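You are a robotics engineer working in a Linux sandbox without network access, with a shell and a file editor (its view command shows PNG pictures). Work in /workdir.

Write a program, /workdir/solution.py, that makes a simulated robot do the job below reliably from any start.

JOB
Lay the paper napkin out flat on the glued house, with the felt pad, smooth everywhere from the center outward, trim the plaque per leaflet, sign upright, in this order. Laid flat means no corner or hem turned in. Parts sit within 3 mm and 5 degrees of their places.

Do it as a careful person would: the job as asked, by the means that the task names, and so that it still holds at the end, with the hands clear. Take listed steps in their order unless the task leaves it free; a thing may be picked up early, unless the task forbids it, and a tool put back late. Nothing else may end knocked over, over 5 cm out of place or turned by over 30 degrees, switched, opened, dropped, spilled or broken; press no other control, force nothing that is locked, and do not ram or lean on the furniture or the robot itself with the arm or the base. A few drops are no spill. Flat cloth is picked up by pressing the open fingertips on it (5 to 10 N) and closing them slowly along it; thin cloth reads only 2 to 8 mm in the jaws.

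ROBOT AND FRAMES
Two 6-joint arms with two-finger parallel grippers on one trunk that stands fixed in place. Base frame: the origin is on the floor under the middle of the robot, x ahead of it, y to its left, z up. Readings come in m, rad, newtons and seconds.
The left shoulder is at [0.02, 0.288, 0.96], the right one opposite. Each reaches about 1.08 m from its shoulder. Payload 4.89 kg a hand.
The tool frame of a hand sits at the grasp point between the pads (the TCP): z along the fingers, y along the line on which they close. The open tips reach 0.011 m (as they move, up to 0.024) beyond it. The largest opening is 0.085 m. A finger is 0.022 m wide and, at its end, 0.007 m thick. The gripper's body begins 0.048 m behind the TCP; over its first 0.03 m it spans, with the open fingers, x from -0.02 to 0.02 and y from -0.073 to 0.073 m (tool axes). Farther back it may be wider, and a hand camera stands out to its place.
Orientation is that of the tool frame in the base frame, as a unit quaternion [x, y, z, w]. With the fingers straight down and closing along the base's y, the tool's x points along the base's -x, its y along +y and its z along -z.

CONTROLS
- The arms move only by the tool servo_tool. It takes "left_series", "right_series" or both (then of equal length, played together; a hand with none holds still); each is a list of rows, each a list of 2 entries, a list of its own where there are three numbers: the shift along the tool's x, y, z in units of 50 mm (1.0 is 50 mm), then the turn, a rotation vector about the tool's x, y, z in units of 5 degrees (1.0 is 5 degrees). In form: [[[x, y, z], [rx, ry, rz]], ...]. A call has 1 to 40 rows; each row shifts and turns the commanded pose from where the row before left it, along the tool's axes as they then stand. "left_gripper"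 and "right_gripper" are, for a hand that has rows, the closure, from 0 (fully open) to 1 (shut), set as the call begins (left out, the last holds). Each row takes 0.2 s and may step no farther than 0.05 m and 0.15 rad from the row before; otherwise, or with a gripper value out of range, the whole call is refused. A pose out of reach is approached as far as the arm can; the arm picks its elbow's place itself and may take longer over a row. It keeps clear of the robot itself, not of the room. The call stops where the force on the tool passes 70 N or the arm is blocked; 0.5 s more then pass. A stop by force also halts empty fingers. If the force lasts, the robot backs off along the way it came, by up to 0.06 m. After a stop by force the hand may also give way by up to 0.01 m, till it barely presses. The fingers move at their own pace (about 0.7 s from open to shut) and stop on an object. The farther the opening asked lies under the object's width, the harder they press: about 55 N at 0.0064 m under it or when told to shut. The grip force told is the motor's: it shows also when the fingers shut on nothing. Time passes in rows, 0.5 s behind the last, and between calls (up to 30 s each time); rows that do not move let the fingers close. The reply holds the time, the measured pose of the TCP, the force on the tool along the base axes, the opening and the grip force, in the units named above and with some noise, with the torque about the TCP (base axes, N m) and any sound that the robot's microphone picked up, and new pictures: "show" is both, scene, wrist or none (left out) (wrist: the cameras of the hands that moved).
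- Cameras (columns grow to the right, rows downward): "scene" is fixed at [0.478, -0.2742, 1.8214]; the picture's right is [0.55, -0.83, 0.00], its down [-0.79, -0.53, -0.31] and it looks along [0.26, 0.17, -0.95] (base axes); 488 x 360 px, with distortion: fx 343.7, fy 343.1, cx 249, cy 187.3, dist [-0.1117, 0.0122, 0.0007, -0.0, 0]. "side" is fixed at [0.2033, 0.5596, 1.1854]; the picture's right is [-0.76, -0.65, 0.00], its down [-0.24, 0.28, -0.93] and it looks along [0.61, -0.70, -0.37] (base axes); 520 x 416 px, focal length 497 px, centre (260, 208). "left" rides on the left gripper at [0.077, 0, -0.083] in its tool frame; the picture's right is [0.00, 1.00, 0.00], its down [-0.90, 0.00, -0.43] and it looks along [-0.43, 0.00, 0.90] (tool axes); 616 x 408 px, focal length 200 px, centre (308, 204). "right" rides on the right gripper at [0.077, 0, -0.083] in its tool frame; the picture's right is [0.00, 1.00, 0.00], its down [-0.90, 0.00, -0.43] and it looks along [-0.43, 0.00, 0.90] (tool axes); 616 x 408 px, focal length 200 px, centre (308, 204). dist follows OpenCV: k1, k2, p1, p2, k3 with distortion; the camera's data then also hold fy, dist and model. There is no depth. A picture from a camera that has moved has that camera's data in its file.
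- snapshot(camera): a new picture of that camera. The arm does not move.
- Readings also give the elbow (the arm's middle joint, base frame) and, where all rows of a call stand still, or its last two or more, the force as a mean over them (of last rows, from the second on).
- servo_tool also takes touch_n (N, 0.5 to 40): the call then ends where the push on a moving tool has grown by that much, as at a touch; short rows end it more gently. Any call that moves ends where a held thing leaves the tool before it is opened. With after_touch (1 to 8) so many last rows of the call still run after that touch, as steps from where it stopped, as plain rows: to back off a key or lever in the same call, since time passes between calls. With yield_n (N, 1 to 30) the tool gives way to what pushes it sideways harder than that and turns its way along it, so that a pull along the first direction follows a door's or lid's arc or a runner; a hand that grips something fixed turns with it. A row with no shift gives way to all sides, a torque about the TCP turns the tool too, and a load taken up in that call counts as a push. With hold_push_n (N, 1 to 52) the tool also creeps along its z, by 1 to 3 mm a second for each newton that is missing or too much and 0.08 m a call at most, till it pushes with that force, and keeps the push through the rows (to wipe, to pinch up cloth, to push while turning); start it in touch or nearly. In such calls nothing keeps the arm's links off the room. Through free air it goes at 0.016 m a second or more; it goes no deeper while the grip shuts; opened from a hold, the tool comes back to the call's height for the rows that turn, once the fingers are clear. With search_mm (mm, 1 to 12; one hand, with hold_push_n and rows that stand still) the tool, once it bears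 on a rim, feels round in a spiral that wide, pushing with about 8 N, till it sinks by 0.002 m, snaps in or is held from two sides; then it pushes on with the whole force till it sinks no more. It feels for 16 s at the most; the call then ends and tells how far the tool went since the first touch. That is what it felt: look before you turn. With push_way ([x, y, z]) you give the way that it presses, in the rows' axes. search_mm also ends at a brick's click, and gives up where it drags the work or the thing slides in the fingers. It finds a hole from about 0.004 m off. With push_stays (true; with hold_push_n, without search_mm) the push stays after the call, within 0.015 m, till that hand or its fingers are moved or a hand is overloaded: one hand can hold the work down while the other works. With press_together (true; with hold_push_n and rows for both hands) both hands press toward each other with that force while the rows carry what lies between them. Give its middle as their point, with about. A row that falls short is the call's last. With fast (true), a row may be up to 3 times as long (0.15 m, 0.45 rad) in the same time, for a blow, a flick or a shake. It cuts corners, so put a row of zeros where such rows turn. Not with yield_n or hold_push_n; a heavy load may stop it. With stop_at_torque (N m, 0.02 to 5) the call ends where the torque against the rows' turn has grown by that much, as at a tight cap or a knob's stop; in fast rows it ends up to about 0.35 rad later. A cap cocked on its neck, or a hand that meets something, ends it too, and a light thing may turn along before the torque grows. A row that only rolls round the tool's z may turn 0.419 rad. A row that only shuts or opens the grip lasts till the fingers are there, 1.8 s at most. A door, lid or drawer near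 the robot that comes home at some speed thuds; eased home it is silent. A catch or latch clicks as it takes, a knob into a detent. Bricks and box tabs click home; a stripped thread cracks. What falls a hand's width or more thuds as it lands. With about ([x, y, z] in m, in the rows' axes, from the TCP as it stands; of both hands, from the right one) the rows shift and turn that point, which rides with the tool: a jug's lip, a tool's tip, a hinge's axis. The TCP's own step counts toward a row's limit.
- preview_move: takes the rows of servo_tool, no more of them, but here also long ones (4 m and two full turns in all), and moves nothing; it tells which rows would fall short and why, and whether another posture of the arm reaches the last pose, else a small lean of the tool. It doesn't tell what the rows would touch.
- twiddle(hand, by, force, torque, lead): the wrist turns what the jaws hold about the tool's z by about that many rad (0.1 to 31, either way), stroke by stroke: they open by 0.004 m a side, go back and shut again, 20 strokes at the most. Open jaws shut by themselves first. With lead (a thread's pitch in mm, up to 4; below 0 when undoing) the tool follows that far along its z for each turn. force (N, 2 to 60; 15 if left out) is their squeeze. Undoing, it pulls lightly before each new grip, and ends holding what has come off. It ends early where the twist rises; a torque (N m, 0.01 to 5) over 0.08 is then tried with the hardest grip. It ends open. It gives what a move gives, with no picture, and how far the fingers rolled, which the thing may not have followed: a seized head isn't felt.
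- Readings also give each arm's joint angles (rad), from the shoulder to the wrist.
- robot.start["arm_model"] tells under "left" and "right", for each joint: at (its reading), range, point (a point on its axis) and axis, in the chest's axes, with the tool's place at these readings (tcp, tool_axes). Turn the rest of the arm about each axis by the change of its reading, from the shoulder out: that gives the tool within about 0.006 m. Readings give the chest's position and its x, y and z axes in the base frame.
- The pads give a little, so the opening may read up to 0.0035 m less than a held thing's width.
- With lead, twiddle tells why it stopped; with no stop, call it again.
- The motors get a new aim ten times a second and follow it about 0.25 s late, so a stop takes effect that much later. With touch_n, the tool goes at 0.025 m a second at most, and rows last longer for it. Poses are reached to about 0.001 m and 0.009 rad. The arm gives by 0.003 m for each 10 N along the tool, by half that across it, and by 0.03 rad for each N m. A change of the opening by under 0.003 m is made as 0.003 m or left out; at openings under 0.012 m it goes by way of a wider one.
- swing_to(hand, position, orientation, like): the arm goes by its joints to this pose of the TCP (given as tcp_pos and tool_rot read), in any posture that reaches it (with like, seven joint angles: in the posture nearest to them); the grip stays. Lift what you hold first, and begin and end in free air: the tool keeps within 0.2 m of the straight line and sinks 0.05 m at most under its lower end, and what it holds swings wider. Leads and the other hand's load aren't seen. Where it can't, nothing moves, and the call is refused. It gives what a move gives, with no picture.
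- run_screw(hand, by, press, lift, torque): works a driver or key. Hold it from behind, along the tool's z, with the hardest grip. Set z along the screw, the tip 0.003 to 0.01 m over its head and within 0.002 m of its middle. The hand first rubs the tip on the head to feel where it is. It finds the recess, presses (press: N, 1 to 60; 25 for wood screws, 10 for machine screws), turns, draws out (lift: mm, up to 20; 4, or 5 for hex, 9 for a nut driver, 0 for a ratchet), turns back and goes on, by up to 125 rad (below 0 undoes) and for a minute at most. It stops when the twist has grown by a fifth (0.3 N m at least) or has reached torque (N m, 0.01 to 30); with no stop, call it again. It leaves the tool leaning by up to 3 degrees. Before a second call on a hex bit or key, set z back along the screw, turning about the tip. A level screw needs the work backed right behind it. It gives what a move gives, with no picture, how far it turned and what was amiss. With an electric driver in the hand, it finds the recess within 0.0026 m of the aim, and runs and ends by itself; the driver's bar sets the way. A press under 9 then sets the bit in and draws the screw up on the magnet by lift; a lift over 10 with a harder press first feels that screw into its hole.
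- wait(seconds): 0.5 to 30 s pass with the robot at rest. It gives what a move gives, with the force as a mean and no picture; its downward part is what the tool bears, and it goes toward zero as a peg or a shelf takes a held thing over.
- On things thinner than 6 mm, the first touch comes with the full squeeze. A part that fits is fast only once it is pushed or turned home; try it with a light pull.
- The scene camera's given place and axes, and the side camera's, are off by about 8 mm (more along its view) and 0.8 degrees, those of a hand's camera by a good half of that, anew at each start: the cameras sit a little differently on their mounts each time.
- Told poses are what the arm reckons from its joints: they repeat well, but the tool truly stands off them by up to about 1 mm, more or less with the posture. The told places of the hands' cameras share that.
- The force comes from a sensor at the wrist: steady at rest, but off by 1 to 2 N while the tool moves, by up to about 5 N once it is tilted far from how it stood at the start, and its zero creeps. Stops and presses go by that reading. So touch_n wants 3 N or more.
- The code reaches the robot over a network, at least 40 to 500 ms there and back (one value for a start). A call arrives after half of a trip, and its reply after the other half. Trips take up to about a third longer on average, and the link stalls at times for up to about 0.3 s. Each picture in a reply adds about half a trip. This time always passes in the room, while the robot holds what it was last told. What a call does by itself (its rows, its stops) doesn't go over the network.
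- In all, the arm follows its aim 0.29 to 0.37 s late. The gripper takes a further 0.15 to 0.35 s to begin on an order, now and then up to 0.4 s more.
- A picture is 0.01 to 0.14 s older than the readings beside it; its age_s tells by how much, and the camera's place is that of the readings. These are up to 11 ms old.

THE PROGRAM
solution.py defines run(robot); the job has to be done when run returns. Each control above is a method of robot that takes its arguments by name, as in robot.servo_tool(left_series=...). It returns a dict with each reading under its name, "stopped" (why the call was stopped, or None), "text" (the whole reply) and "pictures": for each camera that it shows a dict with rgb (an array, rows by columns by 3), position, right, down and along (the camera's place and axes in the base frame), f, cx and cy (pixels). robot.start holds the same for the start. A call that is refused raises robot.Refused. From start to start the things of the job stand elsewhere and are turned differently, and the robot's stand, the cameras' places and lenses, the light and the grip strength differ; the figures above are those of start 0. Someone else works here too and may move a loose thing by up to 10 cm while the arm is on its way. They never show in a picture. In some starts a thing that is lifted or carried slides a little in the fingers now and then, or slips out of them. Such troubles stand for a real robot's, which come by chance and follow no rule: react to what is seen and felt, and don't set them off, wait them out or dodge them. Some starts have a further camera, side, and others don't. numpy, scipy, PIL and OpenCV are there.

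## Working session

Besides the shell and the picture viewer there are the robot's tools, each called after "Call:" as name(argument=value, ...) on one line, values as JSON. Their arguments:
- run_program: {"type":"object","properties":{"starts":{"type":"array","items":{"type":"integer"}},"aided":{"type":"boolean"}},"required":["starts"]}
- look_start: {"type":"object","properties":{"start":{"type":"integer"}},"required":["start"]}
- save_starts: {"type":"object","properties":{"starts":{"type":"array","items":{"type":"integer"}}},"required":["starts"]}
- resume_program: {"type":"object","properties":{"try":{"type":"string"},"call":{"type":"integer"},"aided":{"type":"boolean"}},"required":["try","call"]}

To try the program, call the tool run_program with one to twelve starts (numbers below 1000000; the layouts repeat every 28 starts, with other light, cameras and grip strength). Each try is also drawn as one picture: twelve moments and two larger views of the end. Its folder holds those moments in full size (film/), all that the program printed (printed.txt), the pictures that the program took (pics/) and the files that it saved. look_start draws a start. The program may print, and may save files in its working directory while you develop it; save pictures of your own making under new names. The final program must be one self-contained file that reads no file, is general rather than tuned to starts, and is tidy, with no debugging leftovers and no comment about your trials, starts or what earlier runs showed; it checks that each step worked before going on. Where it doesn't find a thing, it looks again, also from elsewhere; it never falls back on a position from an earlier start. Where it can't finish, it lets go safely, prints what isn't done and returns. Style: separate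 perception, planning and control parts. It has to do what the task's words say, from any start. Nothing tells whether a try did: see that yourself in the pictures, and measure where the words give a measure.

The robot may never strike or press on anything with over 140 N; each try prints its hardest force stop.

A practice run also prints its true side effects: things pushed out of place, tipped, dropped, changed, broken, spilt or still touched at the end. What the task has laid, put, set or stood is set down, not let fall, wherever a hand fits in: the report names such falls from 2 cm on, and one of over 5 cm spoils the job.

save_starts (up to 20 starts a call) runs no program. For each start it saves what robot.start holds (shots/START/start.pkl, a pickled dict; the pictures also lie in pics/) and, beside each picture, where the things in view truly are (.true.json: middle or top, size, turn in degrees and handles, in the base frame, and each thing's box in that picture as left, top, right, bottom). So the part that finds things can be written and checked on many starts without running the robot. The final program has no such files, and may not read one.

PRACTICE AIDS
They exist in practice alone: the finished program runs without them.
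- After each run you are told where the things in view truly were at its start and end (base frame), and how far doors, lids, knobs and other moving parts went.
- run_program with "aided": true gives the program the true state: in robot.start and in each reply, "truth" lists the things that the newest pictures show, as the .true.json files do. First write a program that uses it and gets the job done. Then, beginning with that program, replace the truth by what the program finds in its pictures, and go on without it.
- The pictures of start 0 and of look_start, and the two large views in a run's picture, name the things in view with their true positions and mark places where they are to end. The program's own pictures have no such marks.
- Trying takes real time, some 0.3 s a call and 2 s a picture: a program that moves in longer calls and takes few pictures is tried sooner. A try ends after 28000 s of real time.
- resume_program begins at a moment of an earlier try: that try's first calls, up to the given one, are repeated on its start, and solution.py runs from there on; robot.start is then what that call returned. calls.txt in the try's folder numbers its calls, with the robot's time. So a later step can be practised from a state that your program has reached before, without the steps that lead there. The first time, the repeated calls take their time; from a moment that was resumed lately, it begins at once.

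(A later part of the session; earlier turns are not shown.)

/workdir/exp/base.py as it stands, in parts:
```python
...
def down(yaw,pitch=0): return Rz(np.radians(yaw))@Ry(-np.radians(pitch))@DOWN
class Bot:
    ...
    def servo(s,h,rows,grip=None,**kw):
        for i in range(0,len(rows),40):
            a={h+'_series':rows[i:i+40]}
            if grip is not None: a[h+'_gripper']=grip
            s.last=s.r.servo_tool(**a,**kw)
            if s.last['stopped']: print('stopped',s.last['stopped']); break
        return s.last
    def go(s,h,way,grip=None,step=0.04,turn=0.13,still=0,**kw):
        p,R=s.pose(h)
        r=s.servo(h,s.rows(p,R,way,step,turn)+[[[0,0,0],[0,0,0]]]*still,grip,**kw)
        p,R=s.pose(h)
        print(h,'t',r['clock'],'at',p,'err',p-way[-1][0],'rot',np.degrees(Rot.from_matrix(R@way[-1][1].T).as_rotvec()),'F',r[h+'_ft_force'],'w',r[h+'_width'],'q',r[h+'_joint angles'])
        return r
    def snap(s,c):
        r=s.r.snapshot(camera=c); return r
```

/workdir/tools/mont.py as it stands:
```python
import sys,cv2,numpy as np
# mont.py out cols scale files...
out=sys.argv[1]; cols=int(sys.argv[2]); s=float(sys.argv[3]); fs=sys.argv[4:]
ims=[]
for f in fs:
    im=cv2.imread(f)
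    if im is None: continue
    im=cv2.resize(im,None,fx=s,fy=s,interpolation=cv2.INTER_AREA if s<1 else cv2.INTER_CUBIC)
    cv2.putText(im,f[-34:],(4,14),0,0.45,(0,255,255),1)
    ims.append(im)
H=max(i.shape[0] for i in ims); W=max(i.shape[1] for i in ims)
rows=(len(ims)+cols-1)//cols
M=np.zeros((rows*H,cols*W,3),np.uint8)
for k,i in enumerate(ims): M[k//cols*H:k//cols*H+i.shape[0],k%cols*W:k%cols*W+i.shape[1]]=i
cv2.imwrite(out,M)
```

View /workdir/v/a.png

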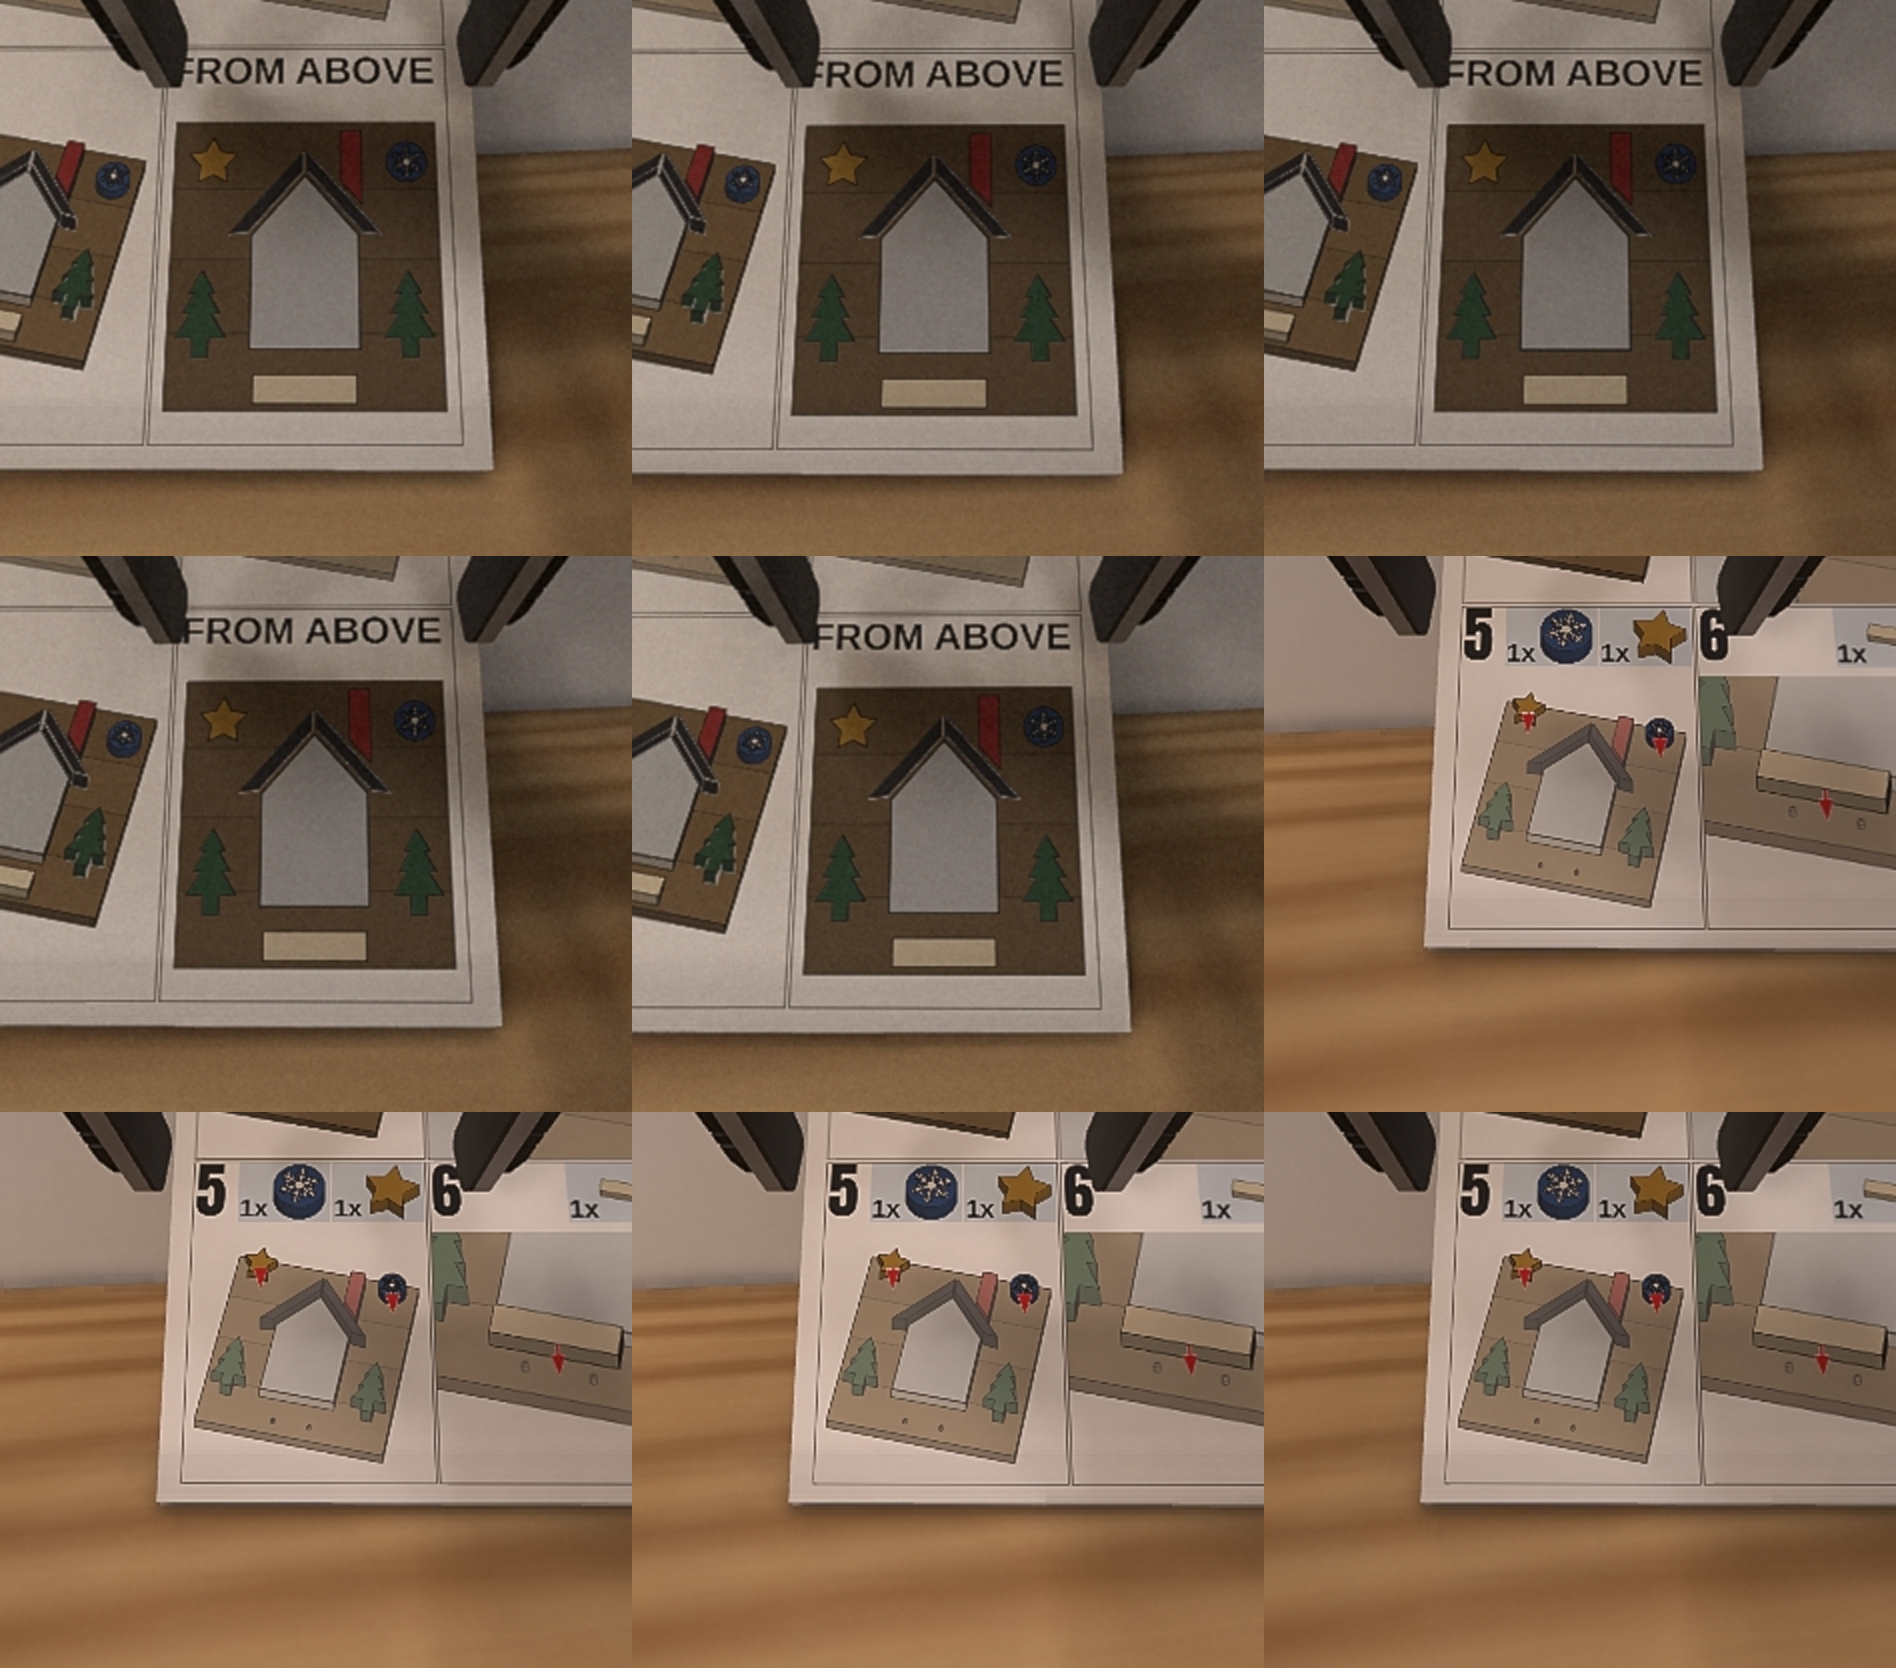

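```bash
cd /workdir; python3 - <<'E'
import sys; sys.path.insert(0,'tools')
from cam import *
import glob
fs=sorted(glob.glob('runs/005_start0/pics/00[4-9]_right.png'))
ims=[cv2.imread(f)[::-1,::-1].copy() for f in fs]
# corners in montage coords for the first
C=np.array([[177,121.5],[435.5,122],[447.5,411.5],[162.5,411]])/2+[150,130]-0.25
S=4 # px/mm
def H(C): return cv2.getPerspectiveTransform(np.float32([[10,10],[280,10],[280,290],[10,290]])*S,np.float32(C))
W,Hh=290*S,300*S
ref=cv2.warpPerspective(ims[0],H(C),(W,Hh),flags=cv2.INTER_CUBIC|cv2.WARP_INVERSE_MAP)
acc=[ref.astype(np.float32)]
for im in ims[1:]:
    w=cv2.warpPerspective(im,H(C),(W,Hh),flags=cv2.INTER_CUBIC|cv2.WARP_INVERSE_MAP)
    g=lambda x,s:cv2.GaussianBlur(cv2.cvtColor(x,cv2.COLOR_BGR2GRAY).astype(np.float32),(0,0),s)
    M=np.eye(3,dtype=np.float32)
    for s in (25,10,3):
        _,M=cv2.findTransformECC(g(ref,s),g(w,s),M,cv2.MOTION_HOMOGRAPHY,(3,60,1e-6))
    acc.append(cv2.warpPerspective(im,H(C)@M,(W,Hh),flags=cv2.INTER_CUBIC|cv2.WARP_INVERSE_MAP).astype(np.float32))
a=np.mean(acc,0); a=np.clip((a/170)**0.7*255,0,255).astype(np.uint8)
cv2.imwrite('v/leaflet.png',a)
for x in range(-130,131,10): cv2.line(a,((x+145)*S,0),((x+145)*S,Hh),(255,255,0) if x%50==0 else (120,120,0),1)
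for y in range(-140,141,10): cv2.line(a,(0,(y+150)*S),(W,(y+150)*S),(255,255,0) if y%50==0 else (120,120,0),1)
cv2.imwrite('v/a.png',a)
E
```

```text
(no output)
```

View /workdir/v/leaflet.png

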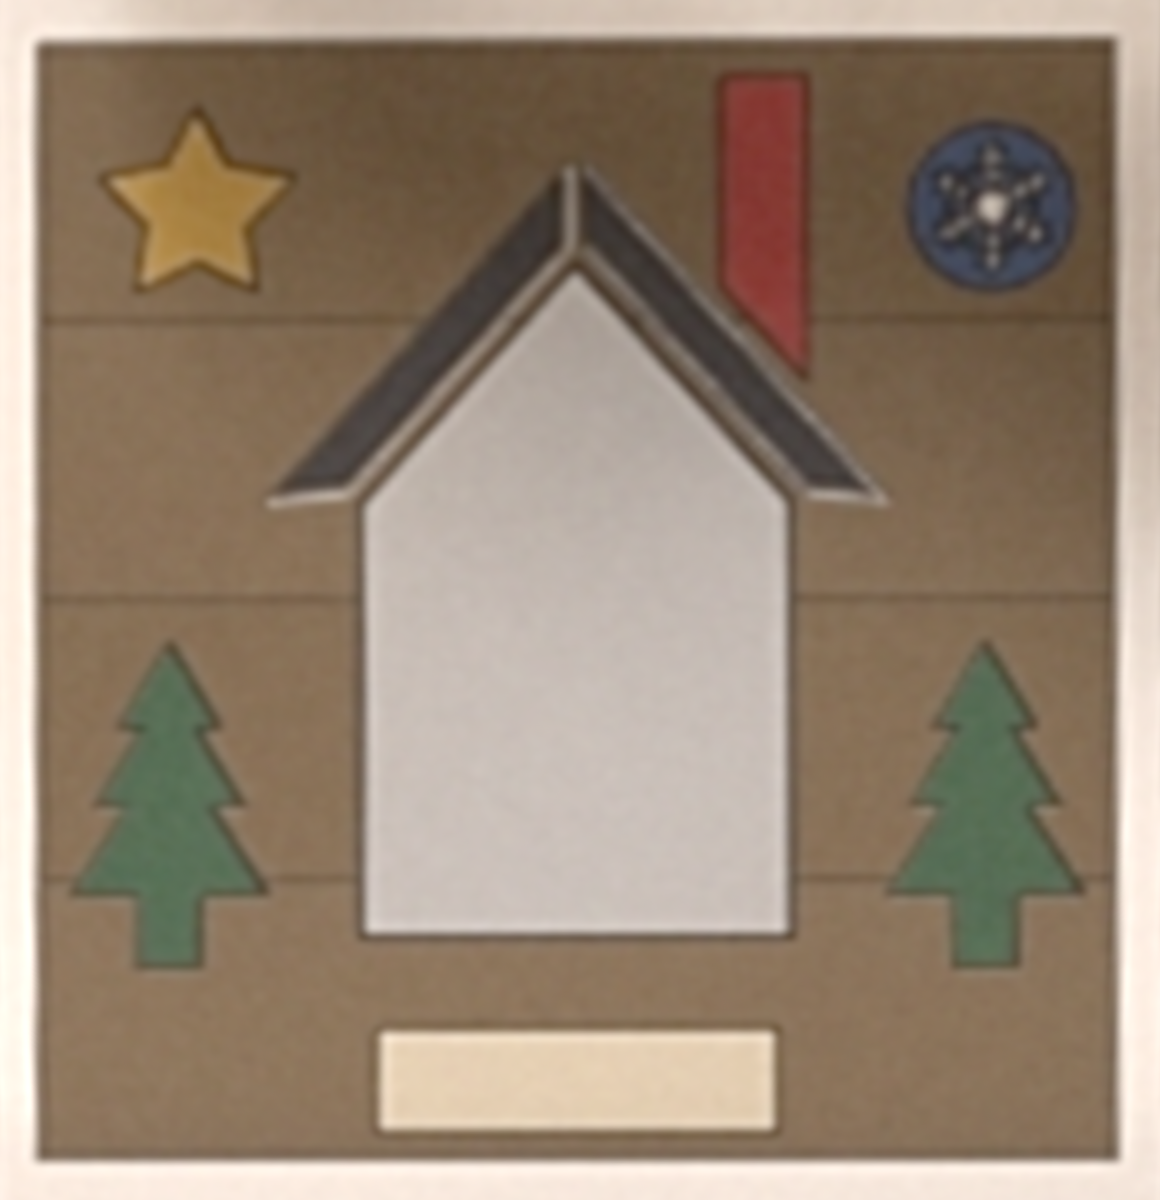

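```bash
cd /workdir; cat >> exp/base.py <<'E'
Z=[[0,0,0],[0,0,0]]
def tr(r,name='paper napkin'):
    for t in r.get('truth',[]):
        if t['name']==name: print('   TRUTH',{k:v for k,v in t.items() if k!='box'})
def lookat(cam,target,yaw):
    cam=np.array(cam,float); d=np.array(target)-cam
    pitch=np.degrees(np.arctan2(np.hypot(d[0],d[1]),-d[2]))-25.4
    R=down(np.degrees(np.arctan2(d[1],d[0])),pitch)
    return cam-R@np.array([0.077,0,-0.083]),R
E
cat > exp/e3.py <<'E'
def run(robot):
    b=Bot(robot)
    b.go('right',[([0.70,-0.13,0.93],down(60,20)),([0.72,-0.06,0.86],down(85,45))])
    x,y=0.74,0.122
    b.go('left',[([x,y,0.85],down(0))],grip=0.6)
    b.go('left',[([x,y,0.775],down(0))],show='wrist')
    b.go('left',[([x,y,0.75],down(0))],step=0.002,touch_n=4)
    r=b.servo('left',[Z]*8,hold_push_n=7); print(r['text'])
    for g in (0.7,0.8,0.9,1.0):
        r=b.servo('left',[Z]*4,grip=g,hold_push_n=7); print(g,r['left_width'],r['left_tcp_pos'],r['left_ft_force'],r['left_finger_force'])
    tr(b.snap('right'))
    for z in (0.785,0.81,0.86):
        r=b.go('left',[([x,y,z],down(0))],step=0.01,show='wrist'); tr(b.snap('right')); b.snap('side')
    for z in (0.79,0.775,0.767):
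        r=b.go('left',[([x,y,z],down(0))],step=0.01); tr(b.snap('right'))
    b.servo('left',[Z]*4,grip=0.6);tr(b.snap('right'))
    r=b.go('left',[([x,y,0.85],down(0))],step=0.02,show='wrist'); tr(b.snap('right')); b.snap('side')
E
cat exp/base.py exp/e3.py > solution.py
```

```text
(no output)
```

Call:
run_program(starts=[0], aided=true)

```text
start 0: the program ran to its end; ended at 45 s after 30 calls; force stops 0; side effects: none; picture: runs/006_start0/film.png
truly, at the start (base frame, m): paper napkin middle [0.732, 0.122, 0.741], its own corners [[0.664, 0.176, 0.74], [0.664, 0.068, 0.74], [0.772, 0.068, 0.74], [0.772, 0.176, 0.741]], 100% lying open; glued house top [0.809, -0.078, 0.778], turned -92.0 degrees; felt pad middle [0.817, 0.26, 0.759], turned 142.0 degrees; plaque middle [0.821, -0.078, 0.759], turned -92.0 degrees; roof slat middle [0.624, -0.313, 0.756], turned -74.0 degrees; roof slat middle [0.675, -0.582, 0.756], turned -158.0 degrees; chimney middle [0.959, -0.334, 0.755], turned -16.0 degrees; flat tree middle [0.78, -0.322, 0.753], turned -85.0 degrees; flat tree middle [0.745, -0.435, 0.753], turned 5.0 degrees; star middle [0.889, -0.495, 0.75], turned -143.0 degrees; snowflake disc middle [0.628, 0.052, 0.75], turned 174.0 degrees; noel sign middle [0.696, -0.305, 0.75], turned 103.0 degrees; gold tree middle [0.677, 0.307, 0.772], turned -180.0 degrees; tiny house middle [0.677, 0.375, 0.773], turned -84.0 degrees
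truly, at the end (base frame, m): paper napkin middle [0.732, 0.114, 0.745], its own corners [[0.668, 0.159, 0.74], [0.663, 0.079, 0.741], [0.758, 0.069, 0.742], [0.776, 0.154, 0.741]], 86% lying open; glued house top [0.809, -0.078, 0.778], turned -92.0 degrees; felt pad middle [0.817, 0.26, 0.759], turned 142.0 degrees; plaque middle [0.821, -0.078, 0.759], turned -92.0 degrees; roof slat middle [0.624, -0.313, 0.756], turned -74.0 degrees; roof slat middle [0.675, -0.582, 0.756], turned -158.0 degrees; chimney middle [0.959, -0.334, 0.755], turned -16.0 degrees; flat tree middle [0.78, -0.322, 0.753], turned -85.0 degrees; flat tree middle [0.745, -0.435, 0.753], turned 5.0 degrees; star middle [0.889, -0.495, 0.75], turned -143.0 degrees; snowflake disc middle [0.628, 0.052, 0.75], turned 174.0 degrees; noel sign middle [0.696, -0.305, 0.75], turned 103.0 degrees; gold tree middle [0.677, 0.307, 0.772], turned -180.0 degrees; tiny house middle [0.677, 0.375, 0.773], turned -84.0 degrees; white tray middle [0.84, 0.425, 0.751], turned -90.0 degrees; favor base middle [0.675, 0.48, 0.753], turned -90.0 degrees
corners': [[0.666, 0.085, 0.819], [0.829, 0.114, 0.846], [0.819, 0.123, 0.845], [0.66, 0.148, 0.821]], 'top_z': 0.861, 'own_corners': [[0.66, 0.148, 0.821], [0.666, 0.085, 0.819], [0.76, 0.087, 0.817], [0.768, 0.158, 0.819]], 'lies_open': 0.71}
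left t 37.1 at [0.7403 0.1213 0.7899] err [ 0.0003 -0.0007 -0.0001] rot [-0.3438  0.      0.1146] F [0.2, -0.2, 0.5] w 0.0015 q [0.23, 0.806, 0.0, 1.367, 2.175, 1.564, 0.232]
   TRUTH {'name': 'paper napkin', 'centre': [0.731, 0.119, 0.762], 'corners': [[0.667, 0.084, 0.749], [0.83, 0.113, 0.777], [0.82, 0.122, 0.775], [0.661, 0.147, 0.751]], 'top_z': 0.791, 'own_corners': [[0.661, 0.147, 0.751], [0.667, 0.084, 0.749], [0.762, 0.086, 0.748], [0.769, 0.157, 0.75]], 'lies_open': 0.7}
left t 38.5 at [0.7397 0.122  0.776 ] err [-0.0003  0.      0.001 ] rot [ 0.3438 -0.2292  0.1146] F [0.0, -0.3, 0.8] w 0.0015 q [0.234, 0.826, 0.0, 1.372, 2.199, 1.578, 0.236]
   TRUTH {'name': 'paper napkin', 'centre': [0.73, 0.12, 0.75], 'corners': [[0.665, 0.084, 0.741], [0.83, 0.113, 0.763], [0.82, 0.122, 0.762], [0.66, 0.15, 0.741]], 'top_z': 0.778, 'own_corners': [[0.66, 0.15, 0.741], [0.665, 0.084, 0.741], [0.76, 0.084, 0.741], [0.769, 0.16, 0.741]], 'lies_open': 0.75}
left t 39.8 at [0.7411 0.1217 0.7668] err [ 0.0011 -0.0003 -0.0002] rot [-0.4584 -0.1146 -0.3438] F [-0.3, -0.2, 1.4] w 0.0015 q [0.23, 0.841, 0.0, 1.374, 2.217, 1.566, 0.222]
   TRUTH {'name': 'paper napkin', 'centre': [0.732, 0.12, 0.745], 'corners': [[0.667, 0.081, 0.741], [0.831, 0.11, 0.754], [0.821, 0.12, 0.753], [0.662, 0.151, 0.74]], 'top_z': 0.769, 'own_corners': [[0.662, 0.151, 0.74], [0.667, 0.081, 0.741], [0.759, 0.082, 0.745], [0.77, 0.161, 0.742]], 'lies_open': 0.77}
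   TRUTH {'name': 'paper napkin', 'centre': [0.732, 0.114, 0.745], 'corners': [[0.83, 0.097, 0.757], [0.822, 0.107, 0.754], [0.668, 0.159, 0.74], [0.662, 0.079, 0.741]], 'top_z': 0.764, 'own_corners': [[0.668, 0.159, 0.74], [0.662, 0.079, 0.741], [0.758, 0.069, 0.742], [0.776, 0.154, 0.741]], 'lies_open': 0.86}
left t 44.2 at [0.7395 0.1219 0.8503] err [-0.0005 -0.0001  0.0003] rot [0.1146 0.3438 0.1146] F [-0.2, -0.1, -0.5] w 0.0344 q [0.232, 0.733, 0.0, 1.323, 2.053, 1.571, 0.234]
   TRUTH {'name': 'paper napkin', 'centre': [0.732, 0.114, 0.745], 'corners': [[0.83, 0.097, 0.757], [0.821, 0.107, 0.754], [0.668, 0.159, 0.74], [0.663, 0.079, 0.741]], 'top_z': 0.764, 'own_corners': [[0.668, 0.159, 0.74], [0.663, 0.079, 0.741], [0.758, 0.069, 0.742], [0.776, 0.154, 0.741]], 'lies_open': 0.86}
```

```bash
cd /workdir; cut -c1-220 runs/006_start0/printed.txt | head -45; P=runs/006_start0/pics; ls $P/*.png; cat > tools/crops.py <<'E'
import sys,cv2,numpy as np
# crops.py out cols scale x0 y0 x1 y1 flip files
out=sys.argv[1]; cols=int(sys.argv[2]); s=float(sys.argv[3]); x0,y0,x1,y1,flip=map(int,sys.argv[4:9]); ims=[]
for f in sys.argv[9:]:
    im=cv2.imread(f)[y0:y1,x0:x1]
    if flip: im=im[::-1,::-1]
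    im=cv2.resize(im,None,fx=s,fy=s,interpolation=cv2.INTER_CUBIC)
    cv2.putText(im,f.split('/')[-1],(4,14),0,0.5,(0,255,255),1); ims.append(im)
H=max(i.shape[0] for i in ims); W=max(i.shape[1] for i in ims)
rows=(len(ims)+cols-1)//cols
M=np.zeros((rows*H,cols*W,3),np.uint8)
for k,i in enumerate(ims): M[k//cols*H:k//cols*H+i.shape[0],k%cols*W:k%cols*W+i.shape[1]]=i
cv2.imwrite(out,M)
E
python3 tools/crops.py v/a.png 3 2.5 200 130 420 290 1 $(ls $P/*right.png | tail -n +2); python3 tools/mont.py v/b.png 4 0.8 $(ls $P/*left.png | tail -n +3) $(ls $P/*side.png | tail -n +2)
```

```text
right t 3.5 at [ 0.7193 -0.0602  0.86  ] err [-0.0007 -0.0002  0.    ] rot [-0.1527 -0.1285  0.0309] F [-2.1, -0.1, 0.0] w 0.0851 q [0.086, 0.703, 0.0, 1.627, 2.501, 0.803, -1.33]
left t 5.9 at [0.7404 0.1225 0.8496] err [ 0.0004  0.0005 -0.0004] rot [0.1146 0.2292 0.    ] F [0.0, -0.3, 0.3] w 0.0344 q [0.23, 0.735, 0.0, 1.323, 2.053, 1.571, 0.232]
left t 7.1 at [0.7397 0.122  0.7752] err [-0.0003  0.      0.0002] rot [ 0.     -0.3438  0.1146] F [0.2, -0.3, 0.4] w 0.0344 q [0.232, 0.826, 0.0, 1.377, 2.208, 1.571, 0.234]
stopped stopped in row 8 (left hand): the force on the tool changed by as much as was asked; the commanded pose now lies on the row's line, as far along as the tool got
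left t 9.4 at [0.7399 0.1219 0.764 ] err [-0.0001 -0.0001  0.014 ] rot [ 0.     -0.3438  0.1146] F [0.0, 0.0, 1.5] w 0.0344 q [0.232, 0.843, 0.0, 1.379, 2.227, 1.571, 0.234]
clock: 11.8
left_tcp_pos: [0.7401, 0.1218, 0.7639]
left_tool_rot: [-0.001, 1.0, 0.0, 0.003]
left_ft_force: [-1.5, 0.4, 7.0]
left_mean force: [-1.19, 0.28, 6.24]
left_wrist_torque: [0.06, 0.05, 0.0]
left_width: 0.0344
left_finger_force: 0.4
left_joint angles: [0.232, 0.843, 0.0, 1.379, 2.227, 1.573, 0.234]
left_elbow: [0.367, 0.3398, 1.243]
right_tcp_pos: [0.7192, -0.0605, 0.8599]
right_tool_rot: [-0.625, 0.681, 0.257, 0.282]
right_ft_force: [-2.3, -0.6, 0.0]
right_mean force: [-2.16, -0.48, -0.01]
right_wrist_torque: [0.08, -0.27, -0.26]
right_width: 0.0851
right_finger_force: 0.1
right_joint angles: [0.086, 0.703, 0.0, 1.627, 2.503, 0.803, -1.328]
right_elbow: [0.333, -0.3902, 1.2841]
left joints allow a turn about the tool's z of: [3.142, -2.793]
chest position: [-0.0002, 0.0, 0.9601]
chest axes: [[1.0, 0.0, 0.0002], [0.0, 1.0, 0.0], [-0.0002, 0.0, 1.0]]
0.7 0.0244 [0.7408, 0.1217, 0.7648] [0.0, 1.6, 6.9] 0.7
0.8 0.0144 [0.7406, 0.1215, 0.7652] [-0.4, -1.1, 6.5] 0.2
0.9 0.0052 [0.7407, 0.1218, 0.7651] [-1.7, 0.9, 6.8] 0.5
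1.0 0.0015 [0.7404, 0.1217, 0.765] [-0.1, -1.1, 6.4] 54.6
   TRUTH {'name': 'paper napkin', 'centre': [0.731, 0.12, 0.745], 'corners': [[0.666, 0.082, 0.741], [0.829, 0.109, 0.758], [0.82, 0.119, 0.756], [0.663, 0.154, 0.74]], 'top_z': 0.767, 'own_corners': [[0.663, 0.154, 0.74
left t 30.2 at [0.7396 0.1224 0.781 ] err [-0.0004  0.0004 -0.004 ] rot [0.     0.3438 0.1146] F [-0.2, 0.1, -0.3] w 0.0015 q [0.23, 0.82, 0.0, 1.363, 2.178, 1.569, 0.232]
   TRUTH {'name': 'paper napkin', 'centre': [0.73, 0.12, 0.755], 'corners': [[0.666, 0.084, 0.744], [0.83, 0.114, 0.768], [0.82, 0.123, 0.766], [0.66, 0.148, 0.742]], 'top_z': 0.783, 'own_corners': [[0.66, 0.148, 0.742],
left t 32.1 at [0.7404 0.1217 0.8109] err [ 0.0004 -0.0003  0.0009] rot [ 0.3438 -0.1146 -0.4584] F [0.0, -0.2, 0.0] w 0.0015 q [0.234, 0.78, 0.0, 1.353, 2.133, 1.576, 0.227]
   TRUTH {'name': 'paper napkin', 'centre': [0.731, 0.12, 0.783], 'corners': [[0.667, 0.085, 0.769], [0.83, 0.113, 0.797], [0.82, 0.122, 0.796], [0.661, 0.149, 0.772]], 'top_z': 0.812, 'own_corners': [[0.661, 0.149, 0.77
left t 34.4 at [0.7394 0.1224 0.8596] err [-0.0006  0.0004 -0.0004] rot [0.     0.2292 0.1146] F [-0.3, -0.4, -0.4] w 0.0015 q [0.232, 0.723, 0.0, 1.318, 2.035, 1.571, 0.232]
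   TRUTH {'name': 'paper napkin', 'centre': [0.73, 0.12, 0.832], 'corners': [[0.666, 0.085, 0.819], [0.829, 0.114, 0.846], [0.819, 0.123, 0.845], [0.66, 0.148, 0.821]], 'top_z': 0.861, 'own_corners': [[0.66, 0.148, 0.821
left t 37.1 at [0.7403 0.1213 0.7899] err [ 0.0003 -0.0007 -0.0001] rot [-0.3438  0.      0.1146] F [0.2, -0.2, 0.5] w 0.0015 q [0.23, 0.806, 0.0, 1.367, 2.175, 1.564, 0.232]
   TRUTH {'name': 'paper napkin', 'centre': [0.731, 0.119, 0.762], 'corners': [[0.667, 0.084, 0.749], [0.83, 0.113, 0.777], [0.82, 0.122, 0.775], [0.661, 0.147, 0.751]], 'top_z': 0.791, 'own_corners': [[0.661, 0.147, 0.7
left t 38.5 at [0.7397 0.122  0.776 ] err [-0.0003  0.      0.001 ] rot [ 0.3438 -0.2292  0.1146] F [0.0, -0.3, 0.8] w 0.0015 q [0.234, 0.826, 0.0, 1.372, 2.199, 1.578, 0.236]
   TRUTH {'name': 'paper napkin', 'centre': [0.73, 0.12, 0.75], 'corners': [[0.665, 0.084, 0.741], [0.83, 0.113, 0.763], [0.82, 0.122, 0.762], [0.66, 0.15, 0.741]], 'top_z': 0.778, 'own_corners': [[0.66, 0.15, 0.741], [0
left t 39.8 at [0.7411 0.1217 0.7668] err [ 0.0011 -0.0003 -0.0002] rot [-0.4584 -0.1146 -0.3438] F [-0.3, -0.2, 1.4] w 0.0015 q [0.23, 0.841, 0.0, 1.374, 2.217, 1.566, 0.222]
   TRUTH {'name': 'paper napkin', 'centre': [0.732, 0.12, 0.745], 'corners': [[0.667, 0.081, 0.741], [0.831, 0.11, 0.754], [0.821, 0.12, 0.753], [0.662, 0.151, 0.74]], 'top_z': 0.769, 'own_corners': [[0.662, 0.151, 0.74]
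   TRUTH {'name': 'paper napkin', 'centre': [0.732, 0.114, 0.745], 'corners': [[0.83, 0.097, 0.757], [0.822, 0.107, 0.754], [0.668, 0.159, 0.74], [0.662, 0.079, 0.741]], 'top_z': 0.764, 'own_corners': [[0.668, 0.159, 0.7
runs/006_start0/pics/000_left.png
runs/006_start0/pics/000_right.png
runs/006_start0/pics/000_scene.png
runs/006_start0/pics/000_side.png
runs/006_start0/pics/004_left.png
runs/006_start0/pics/014_right.png
runs/006_start0/pics/015_left.png
runs/006_start0/pics/016_right.png
runs/006_start0/pics/017_side.png
runs/006_start0/pics/018_left.png
runs/006_start0/pics/020_right.png
runs/006_start0/pics/021_side.png
runs/006_start0/pics/022_left.png
runs/006_start0/pics/023_right.png
runs/006_start0/pics/024_side.png
runs/006_start0/pics/026_right.png
runs/006_start0/pics/029_right.png
runs/006_start0/pics/031_right.png
runs/006_start0/pics/033_right.png
runs/006_start0/pics/035_left.png
runs/006_start0/pics/036_right.png
runs/006_start0/pics/037_side.png
```

View /workdir/v/a.png

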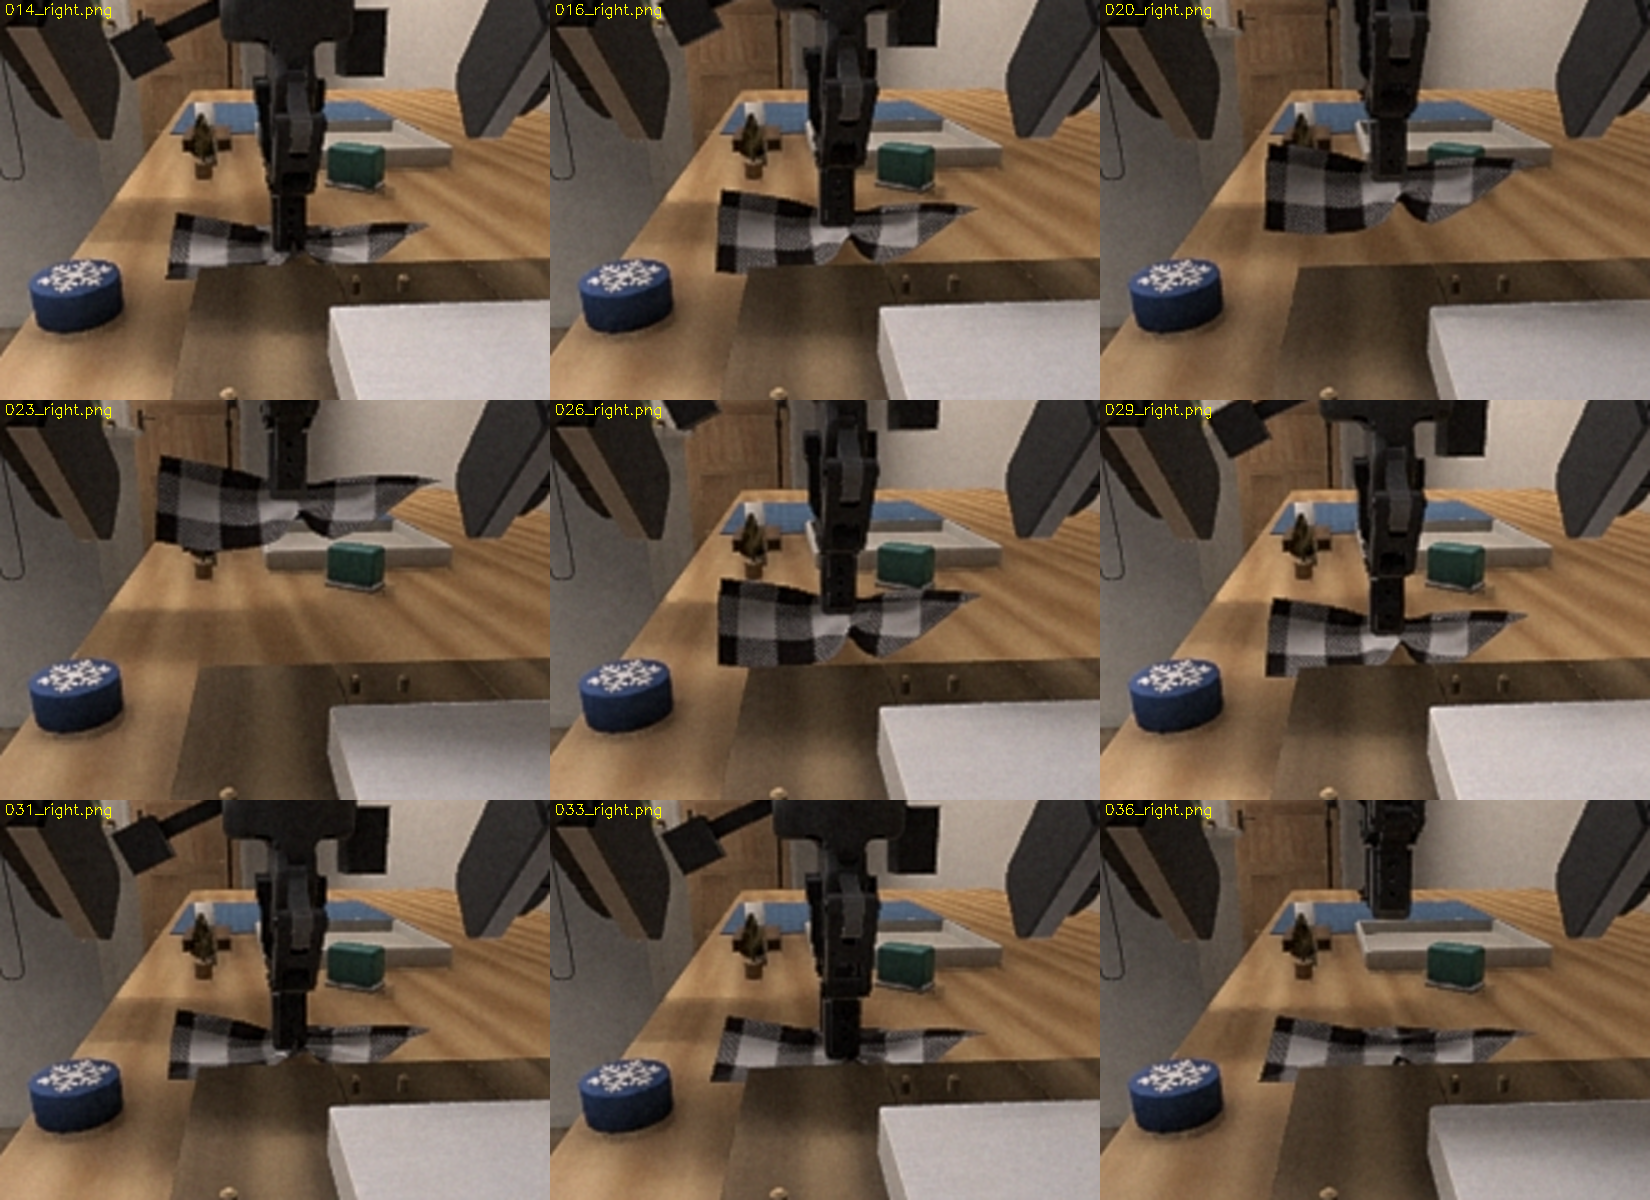

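View /workdir/v/b.png

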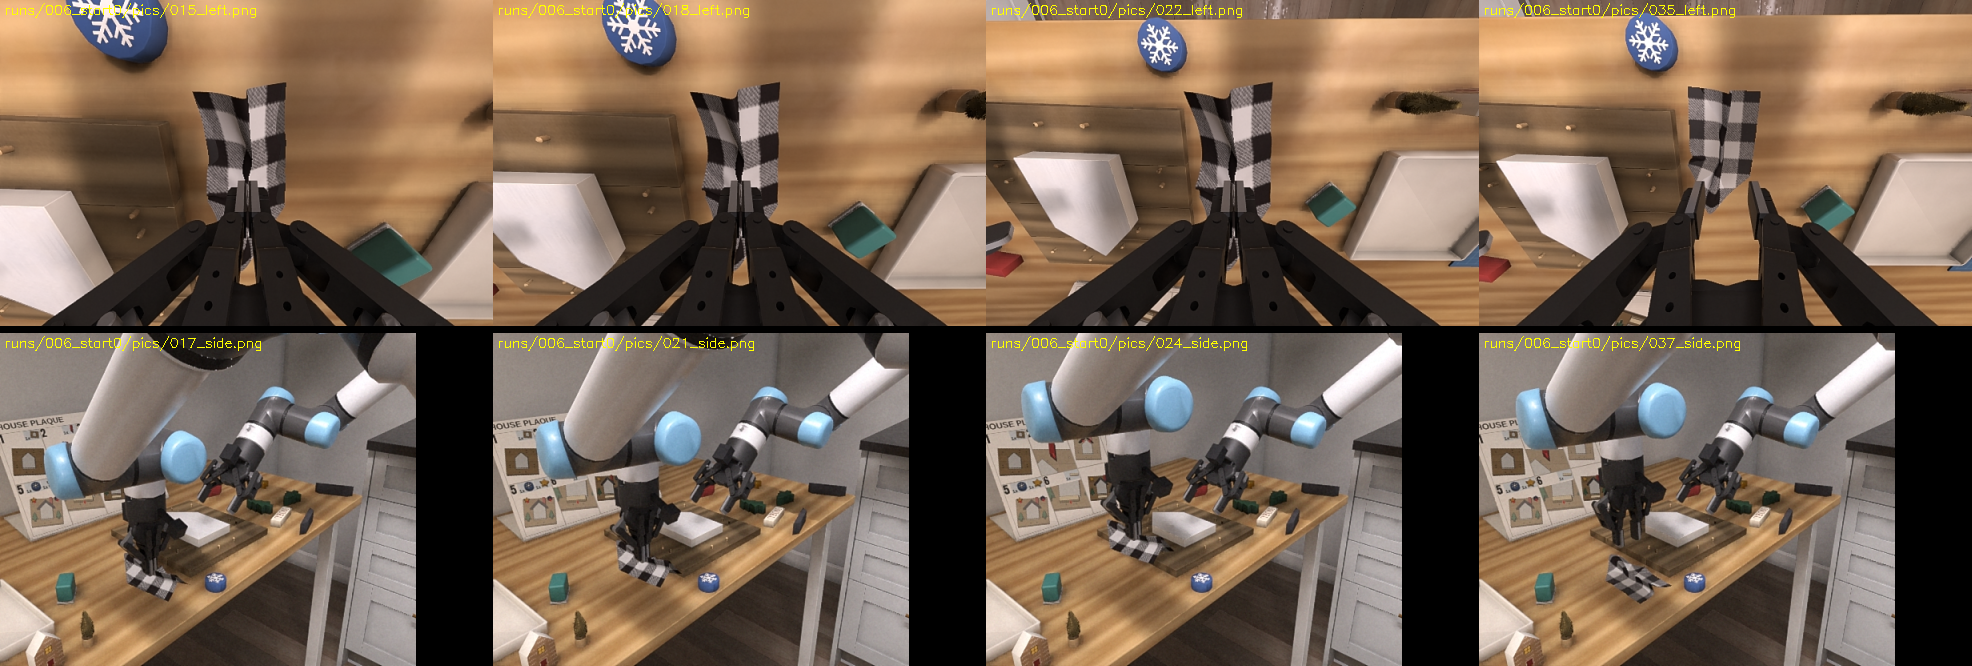

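```bash
cd /workdir; cat >> exp/base.py <<'E'
def pinch(b,h,x,y,yaw,g0,z=0.74,N=7):
    b.go(h,[([x,y,z+0.08],down(yaw))],grip=g0)
    b.go(h,[([x,y,z+0.033],down(yaw))])
    b.go(h,[([x,y,z+0.01],down(yaw))],step=0.002,touch_n=4)
    r=b.servo(h,[Z]*5,hold_push_n=N)
    for g in np.linspace(g0,1,int(round((1-g0)/0.1))+1)[1:]:
        r=b.servo(h,[Z]*3,grip=float(g),hold_push_n=N); print(g,r[h+'_width'],r[h+'_tcp_pos'],r[h+'_ft_force'],r[h+'_finger_force'])
def tr(r,name='paper napkin'):
    for t in r.get('truth',[]):
        if t['name']==name: print('   TRUTH',{k:v for k,v in t.items() if k not in('box','name','corners')})
E
cat > exp/e4.py <<'E'
def run(robot):
    b=Bot(robot)
    b.go('right',[([0.72,-0.3,0.93],down(60,20)),([0.80,-0.22,0.87],down(85,45))])
    x,y=0.74,0.122
    pinch(b,'left',x,y,0,0.78)
    r=b.go('left',[([x,y,0.86],down(0))],step=0.02,show='wrist'); tr(r)
    # house base edge at 0.821-0.084
    d=x-0.664-0.084
    X,Y=0.821+d*np.cos(np.radians(-2)),-0.078+d*np.sin(np.radians(-2))
    r=b.go('left',[([X,Y,0.86],down(-2))],step=0.02); tr(b.snap('right'))
    for z in (0.83,0.815):
        r=b.go('left',[([X,Y,z],down(-2))],step=0.01); tr(b.snap('right'))
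    b.go('left',[([X,Y,0.79],down(-2))],step=0.002,touch_n=4);tr(b.snap('right'))
    r=b.servo('left',[Z]*5,hold_push_n=5)
    for g in (0.88,0.78,0.7):
        r=b.servo('left',[Z]*3,grip=g,hold_push_n=5); tr(b.snap('right'))
    r=b.go('left',[([X,Y,0.88],down(-2))],step=0.02,show='wrist'); tr(b.snap('right'))
    r=b.go('left',[([X+0.04,Y,0.88],down(-2))],grip=0,show='wrist'); tr(r)
    r=b.go('left',[([X-0.04,Y,0.83],down(-2))],grip=1)
    b.go('left',[([X-0.04,Y,0.79],down(-2))],step=0.002,touch_n=4);tr(b.snap('right'))
    r=b.servo('left',[[[0,0.05,0],[0,0,0]]]*8,hold_push_n=4); print(r['left_ft_force']); tr(b.snap('right'))
    r=b.go('left',[([X-0.04,Y+0.02,0.88],down(-2))],step=0.02)
    r=b.go('left',[([X+0.04,Y,0.88],down(-2))],grip=0,show='wrist'); tr(r)
E
cat exp/base.py exp/e4.py > solution.py
```

```text
(no output)
```

Call:
run_program(starts=[0], aided=true)

```text
start 0: the program ran to its end; ended at 49 s after 33 calls; force stops 0; side effects: none; picture: runs/007_start0/film.png
truly, at the start (base frame, m): paper napkin middle [0.732, 0.122, 0.741], its own corners [[0.664, 0.176, 0.74], [0.664, 0.068, 0.74], [0.772, 0.068, 0.74], [0.772, 0.176, 0.741]], 100% lying open; glued house top [0.809, -0.078, 0.778], turned -92.0 degrees; felt pad middle [0.817, 0.26, 0.759], turned 142.0 degrees; plaque middle [0.821, -0.078, 0.759], turned -92.0 degrees; roof slat middle [0.624, -0.313, 0.756], turned -74.0 degrees; roof slat middle [0.675, -0.582, 0.756], turned -158.0 degrees; chimney middle [0.959, -0.334, 0.755], turned -16.0 degrees; flat tree middle [0.78, -0.322, 0.753], turned -85.0 degrees; flat tree middle [0.745, -0.435, 0.753], turned 5.0 degrees; star middle [0.889, -0.495, 0.75], turned -143.0 degrees; snowflake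 disc middle [0.628, 0.052, 0.75], turned 174.0 degrees; noel sign middle [0.696, -0.305, 0.75], turned 103.0 degrees; gold tree middle [0.677, 0.307, 0.772], turned -180.0 degrees; tiny house middle [0.677, 0.375, 0.773], turned -84.0 degrees
truly, at the end (base frame, m): paper napkin middle [0.805, -0.055, 0.78], its own corners [[0.74, 0.0, 0.777], [0.738, -0.108, 0.782], [0.838, -0.108, 0.778], [0.848, -0.005, 0.779]], 100% lying open; glued house top [0.809, -0.078, 0.778], turned -92.0 degrees; felt pad middle [0.817, 0.26, 0.759], turned 142.0 degrees; plaque middle [0.821, -0.078, 0.759], turned -92.0 degrees; roof slat middle [0.624, -0.313, 0.756], turned -74.0 degrees; roof slat middle [0.675, -0.582, 0.756], turned -158.0 degrees; chimney middle [0.959, -0.334, 0.755], turned -16.0 degrees; flat tree middle [0.78, -0.322, 0.753], turned -85.0 degrees; flat tree middle [0.745, -0.435, 0.753], turned 5.0 degrees; star middle [0.889, -0.495, 0.75], turned -143.0 degrees; snowflake disc middle [0.628, 0.052, 0.75], turned 174.0 degrees; noel sign middle [0.696, -0.305, 0.75], turned 103.0 degrees; leaflet middle [1.157, -0.02, 0.873], turned -96.0 degrees; gold tree middle [0.677, 0.307, 0.772], turned -180.0 degrees
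rs': [[0.738, -0.024, 0.781], [0.737, -0.13, 0.781], [0.838, -0.131, 0.779], [0.846, -0.028, 0.786]], 'lies_open': 1.0}
   TRUTH {'centre': [0.804, -0.076, 0.782], 'top_z': 0.796, 'own_corners': [[0.737, -0.022, 0.785], [0.737, -0.128, 0.783], [0.838, -0.127, 0.779], [0.846, -0.025, 0.789]], 'lies_open': 0.98}
left t 34.7 at [ 0.813  -0.0775  0.877 ] err [-0.      0.0002 -0.003 ] rot [ 0.2311  0.1105 -0.4061] F [0.1, 0.1, -0.2] w 0.0255 q [0.435, 1.243, 0.0, 0.272, 1.51, 1.573, 0.393]
   TRUTH {'centre': [0.804, -0.075, 0.78], 'top_z': 0.793, 'own_corners': [[0.737, -0.021, 0.778], [0.737, -0.128, 0.78], [0.837, -0.127, 0.778], [0.846, -0.024, 0.779]], 'lies_open': 1.0}
left t 36.7 at [ 0.824  -0.0773  0.8775] err [-0.029   0.0004 -0.0025] rot [-0.1166 -0.1126 -0.0624] F [0.0, 0.1, 0.1] w 0.0851 q [0.429, 1.356, 0.0, 0.038, 1.396, 1.571, 0.393]
   TRUTH {'centre': [0.804, -0.075, 0.78], 'top_z': 0.793, 'own_corners': [[0.737, -0.021, 0.778], [0.737, -0.128, 0.78], [0.837, -0.127, 0.778], [0.846, -0.024, 0.779]], 'lies_open': 1.0}
left t 39.1 at [ 0.7717 -0.0772  0.8307] err [-0.0013  0.0005  0.0007] rot [ 0.1166  0.1126 -0.0624] F [0.5, 0.1, 0.4] w 0.0 q [0.456, 1.086, 0.0, 0.703, 1.787, 1.571, 0.419]
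stopped stopped in row 17 (left hand): the force on the tool changed by as much as was asked; the commanded pose now lies on the row's line, as far along as the tool got
left t 43.1 at [ 0.7736 -0.0774  0.8029] err [0.0006 0.0003 0.0129] rot [ 0.1166  0.1126 -0.0624] F [0.1, -0.2, 1.1] w 0.0 q [0.454, 1.115, 0.0, 0.717, 1.831, 1.571, 0.417]
   TRUTH {'centre': [0.804, -0.075, 0.781], 'top_z': 0.794, 'own_corners': [[0.737, -0.02, 0.778], [0.737, -0.128, 0.785], [0.837, -0.127, 0.778], [0.846, -0.024, 0.778]], 'lies_open': 1.0}
[-0.4, -1.4, 3.9]
   TRUTH {'centre': [0.806, -0.056, 0.781], 'top_z': 0.794, 'own_corners': [[0.74, -0.001, 0.775], [0.739, -0.108, 0.785], [0.838, -0.108, 0.778], [0.848, -0.005, 0.778]], 'lies_open': 1.0}
left t 47.6 at [ 0.7722 -0.0574  0.8785] err [-0.0008  0.0003 -0.0015] rot [ 0.      0.     -0.0624] F [0.4, 0.2, 0.0] w 0.0 q [0.433, 1.012, 0.0, 0.724, 1.737, 1.571, 0.396]
left t 49.0 at [ 0.8277 -0.0712  0.8793] err [-0.0253  0.0065 -0.0007] rot [-0.1186 -0.2271 -0.0624] F [-0.6, 0.0, 0.2] w 0.0847 q [0.422, 1.351, 0.0, 0.045, 1.4, 1.571, 0.386]
   TRUTH {'centre': [0.805, -0.055, 0.78], 'top_z': 0.793, 'own_corners': [[0.74, 0.0, 0.777], [0.738, -0.108, 0.782], [0.838, -0.108, 0.778], [0.848, -0.005, 0.779]], 'lies_open': 1.0}
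```

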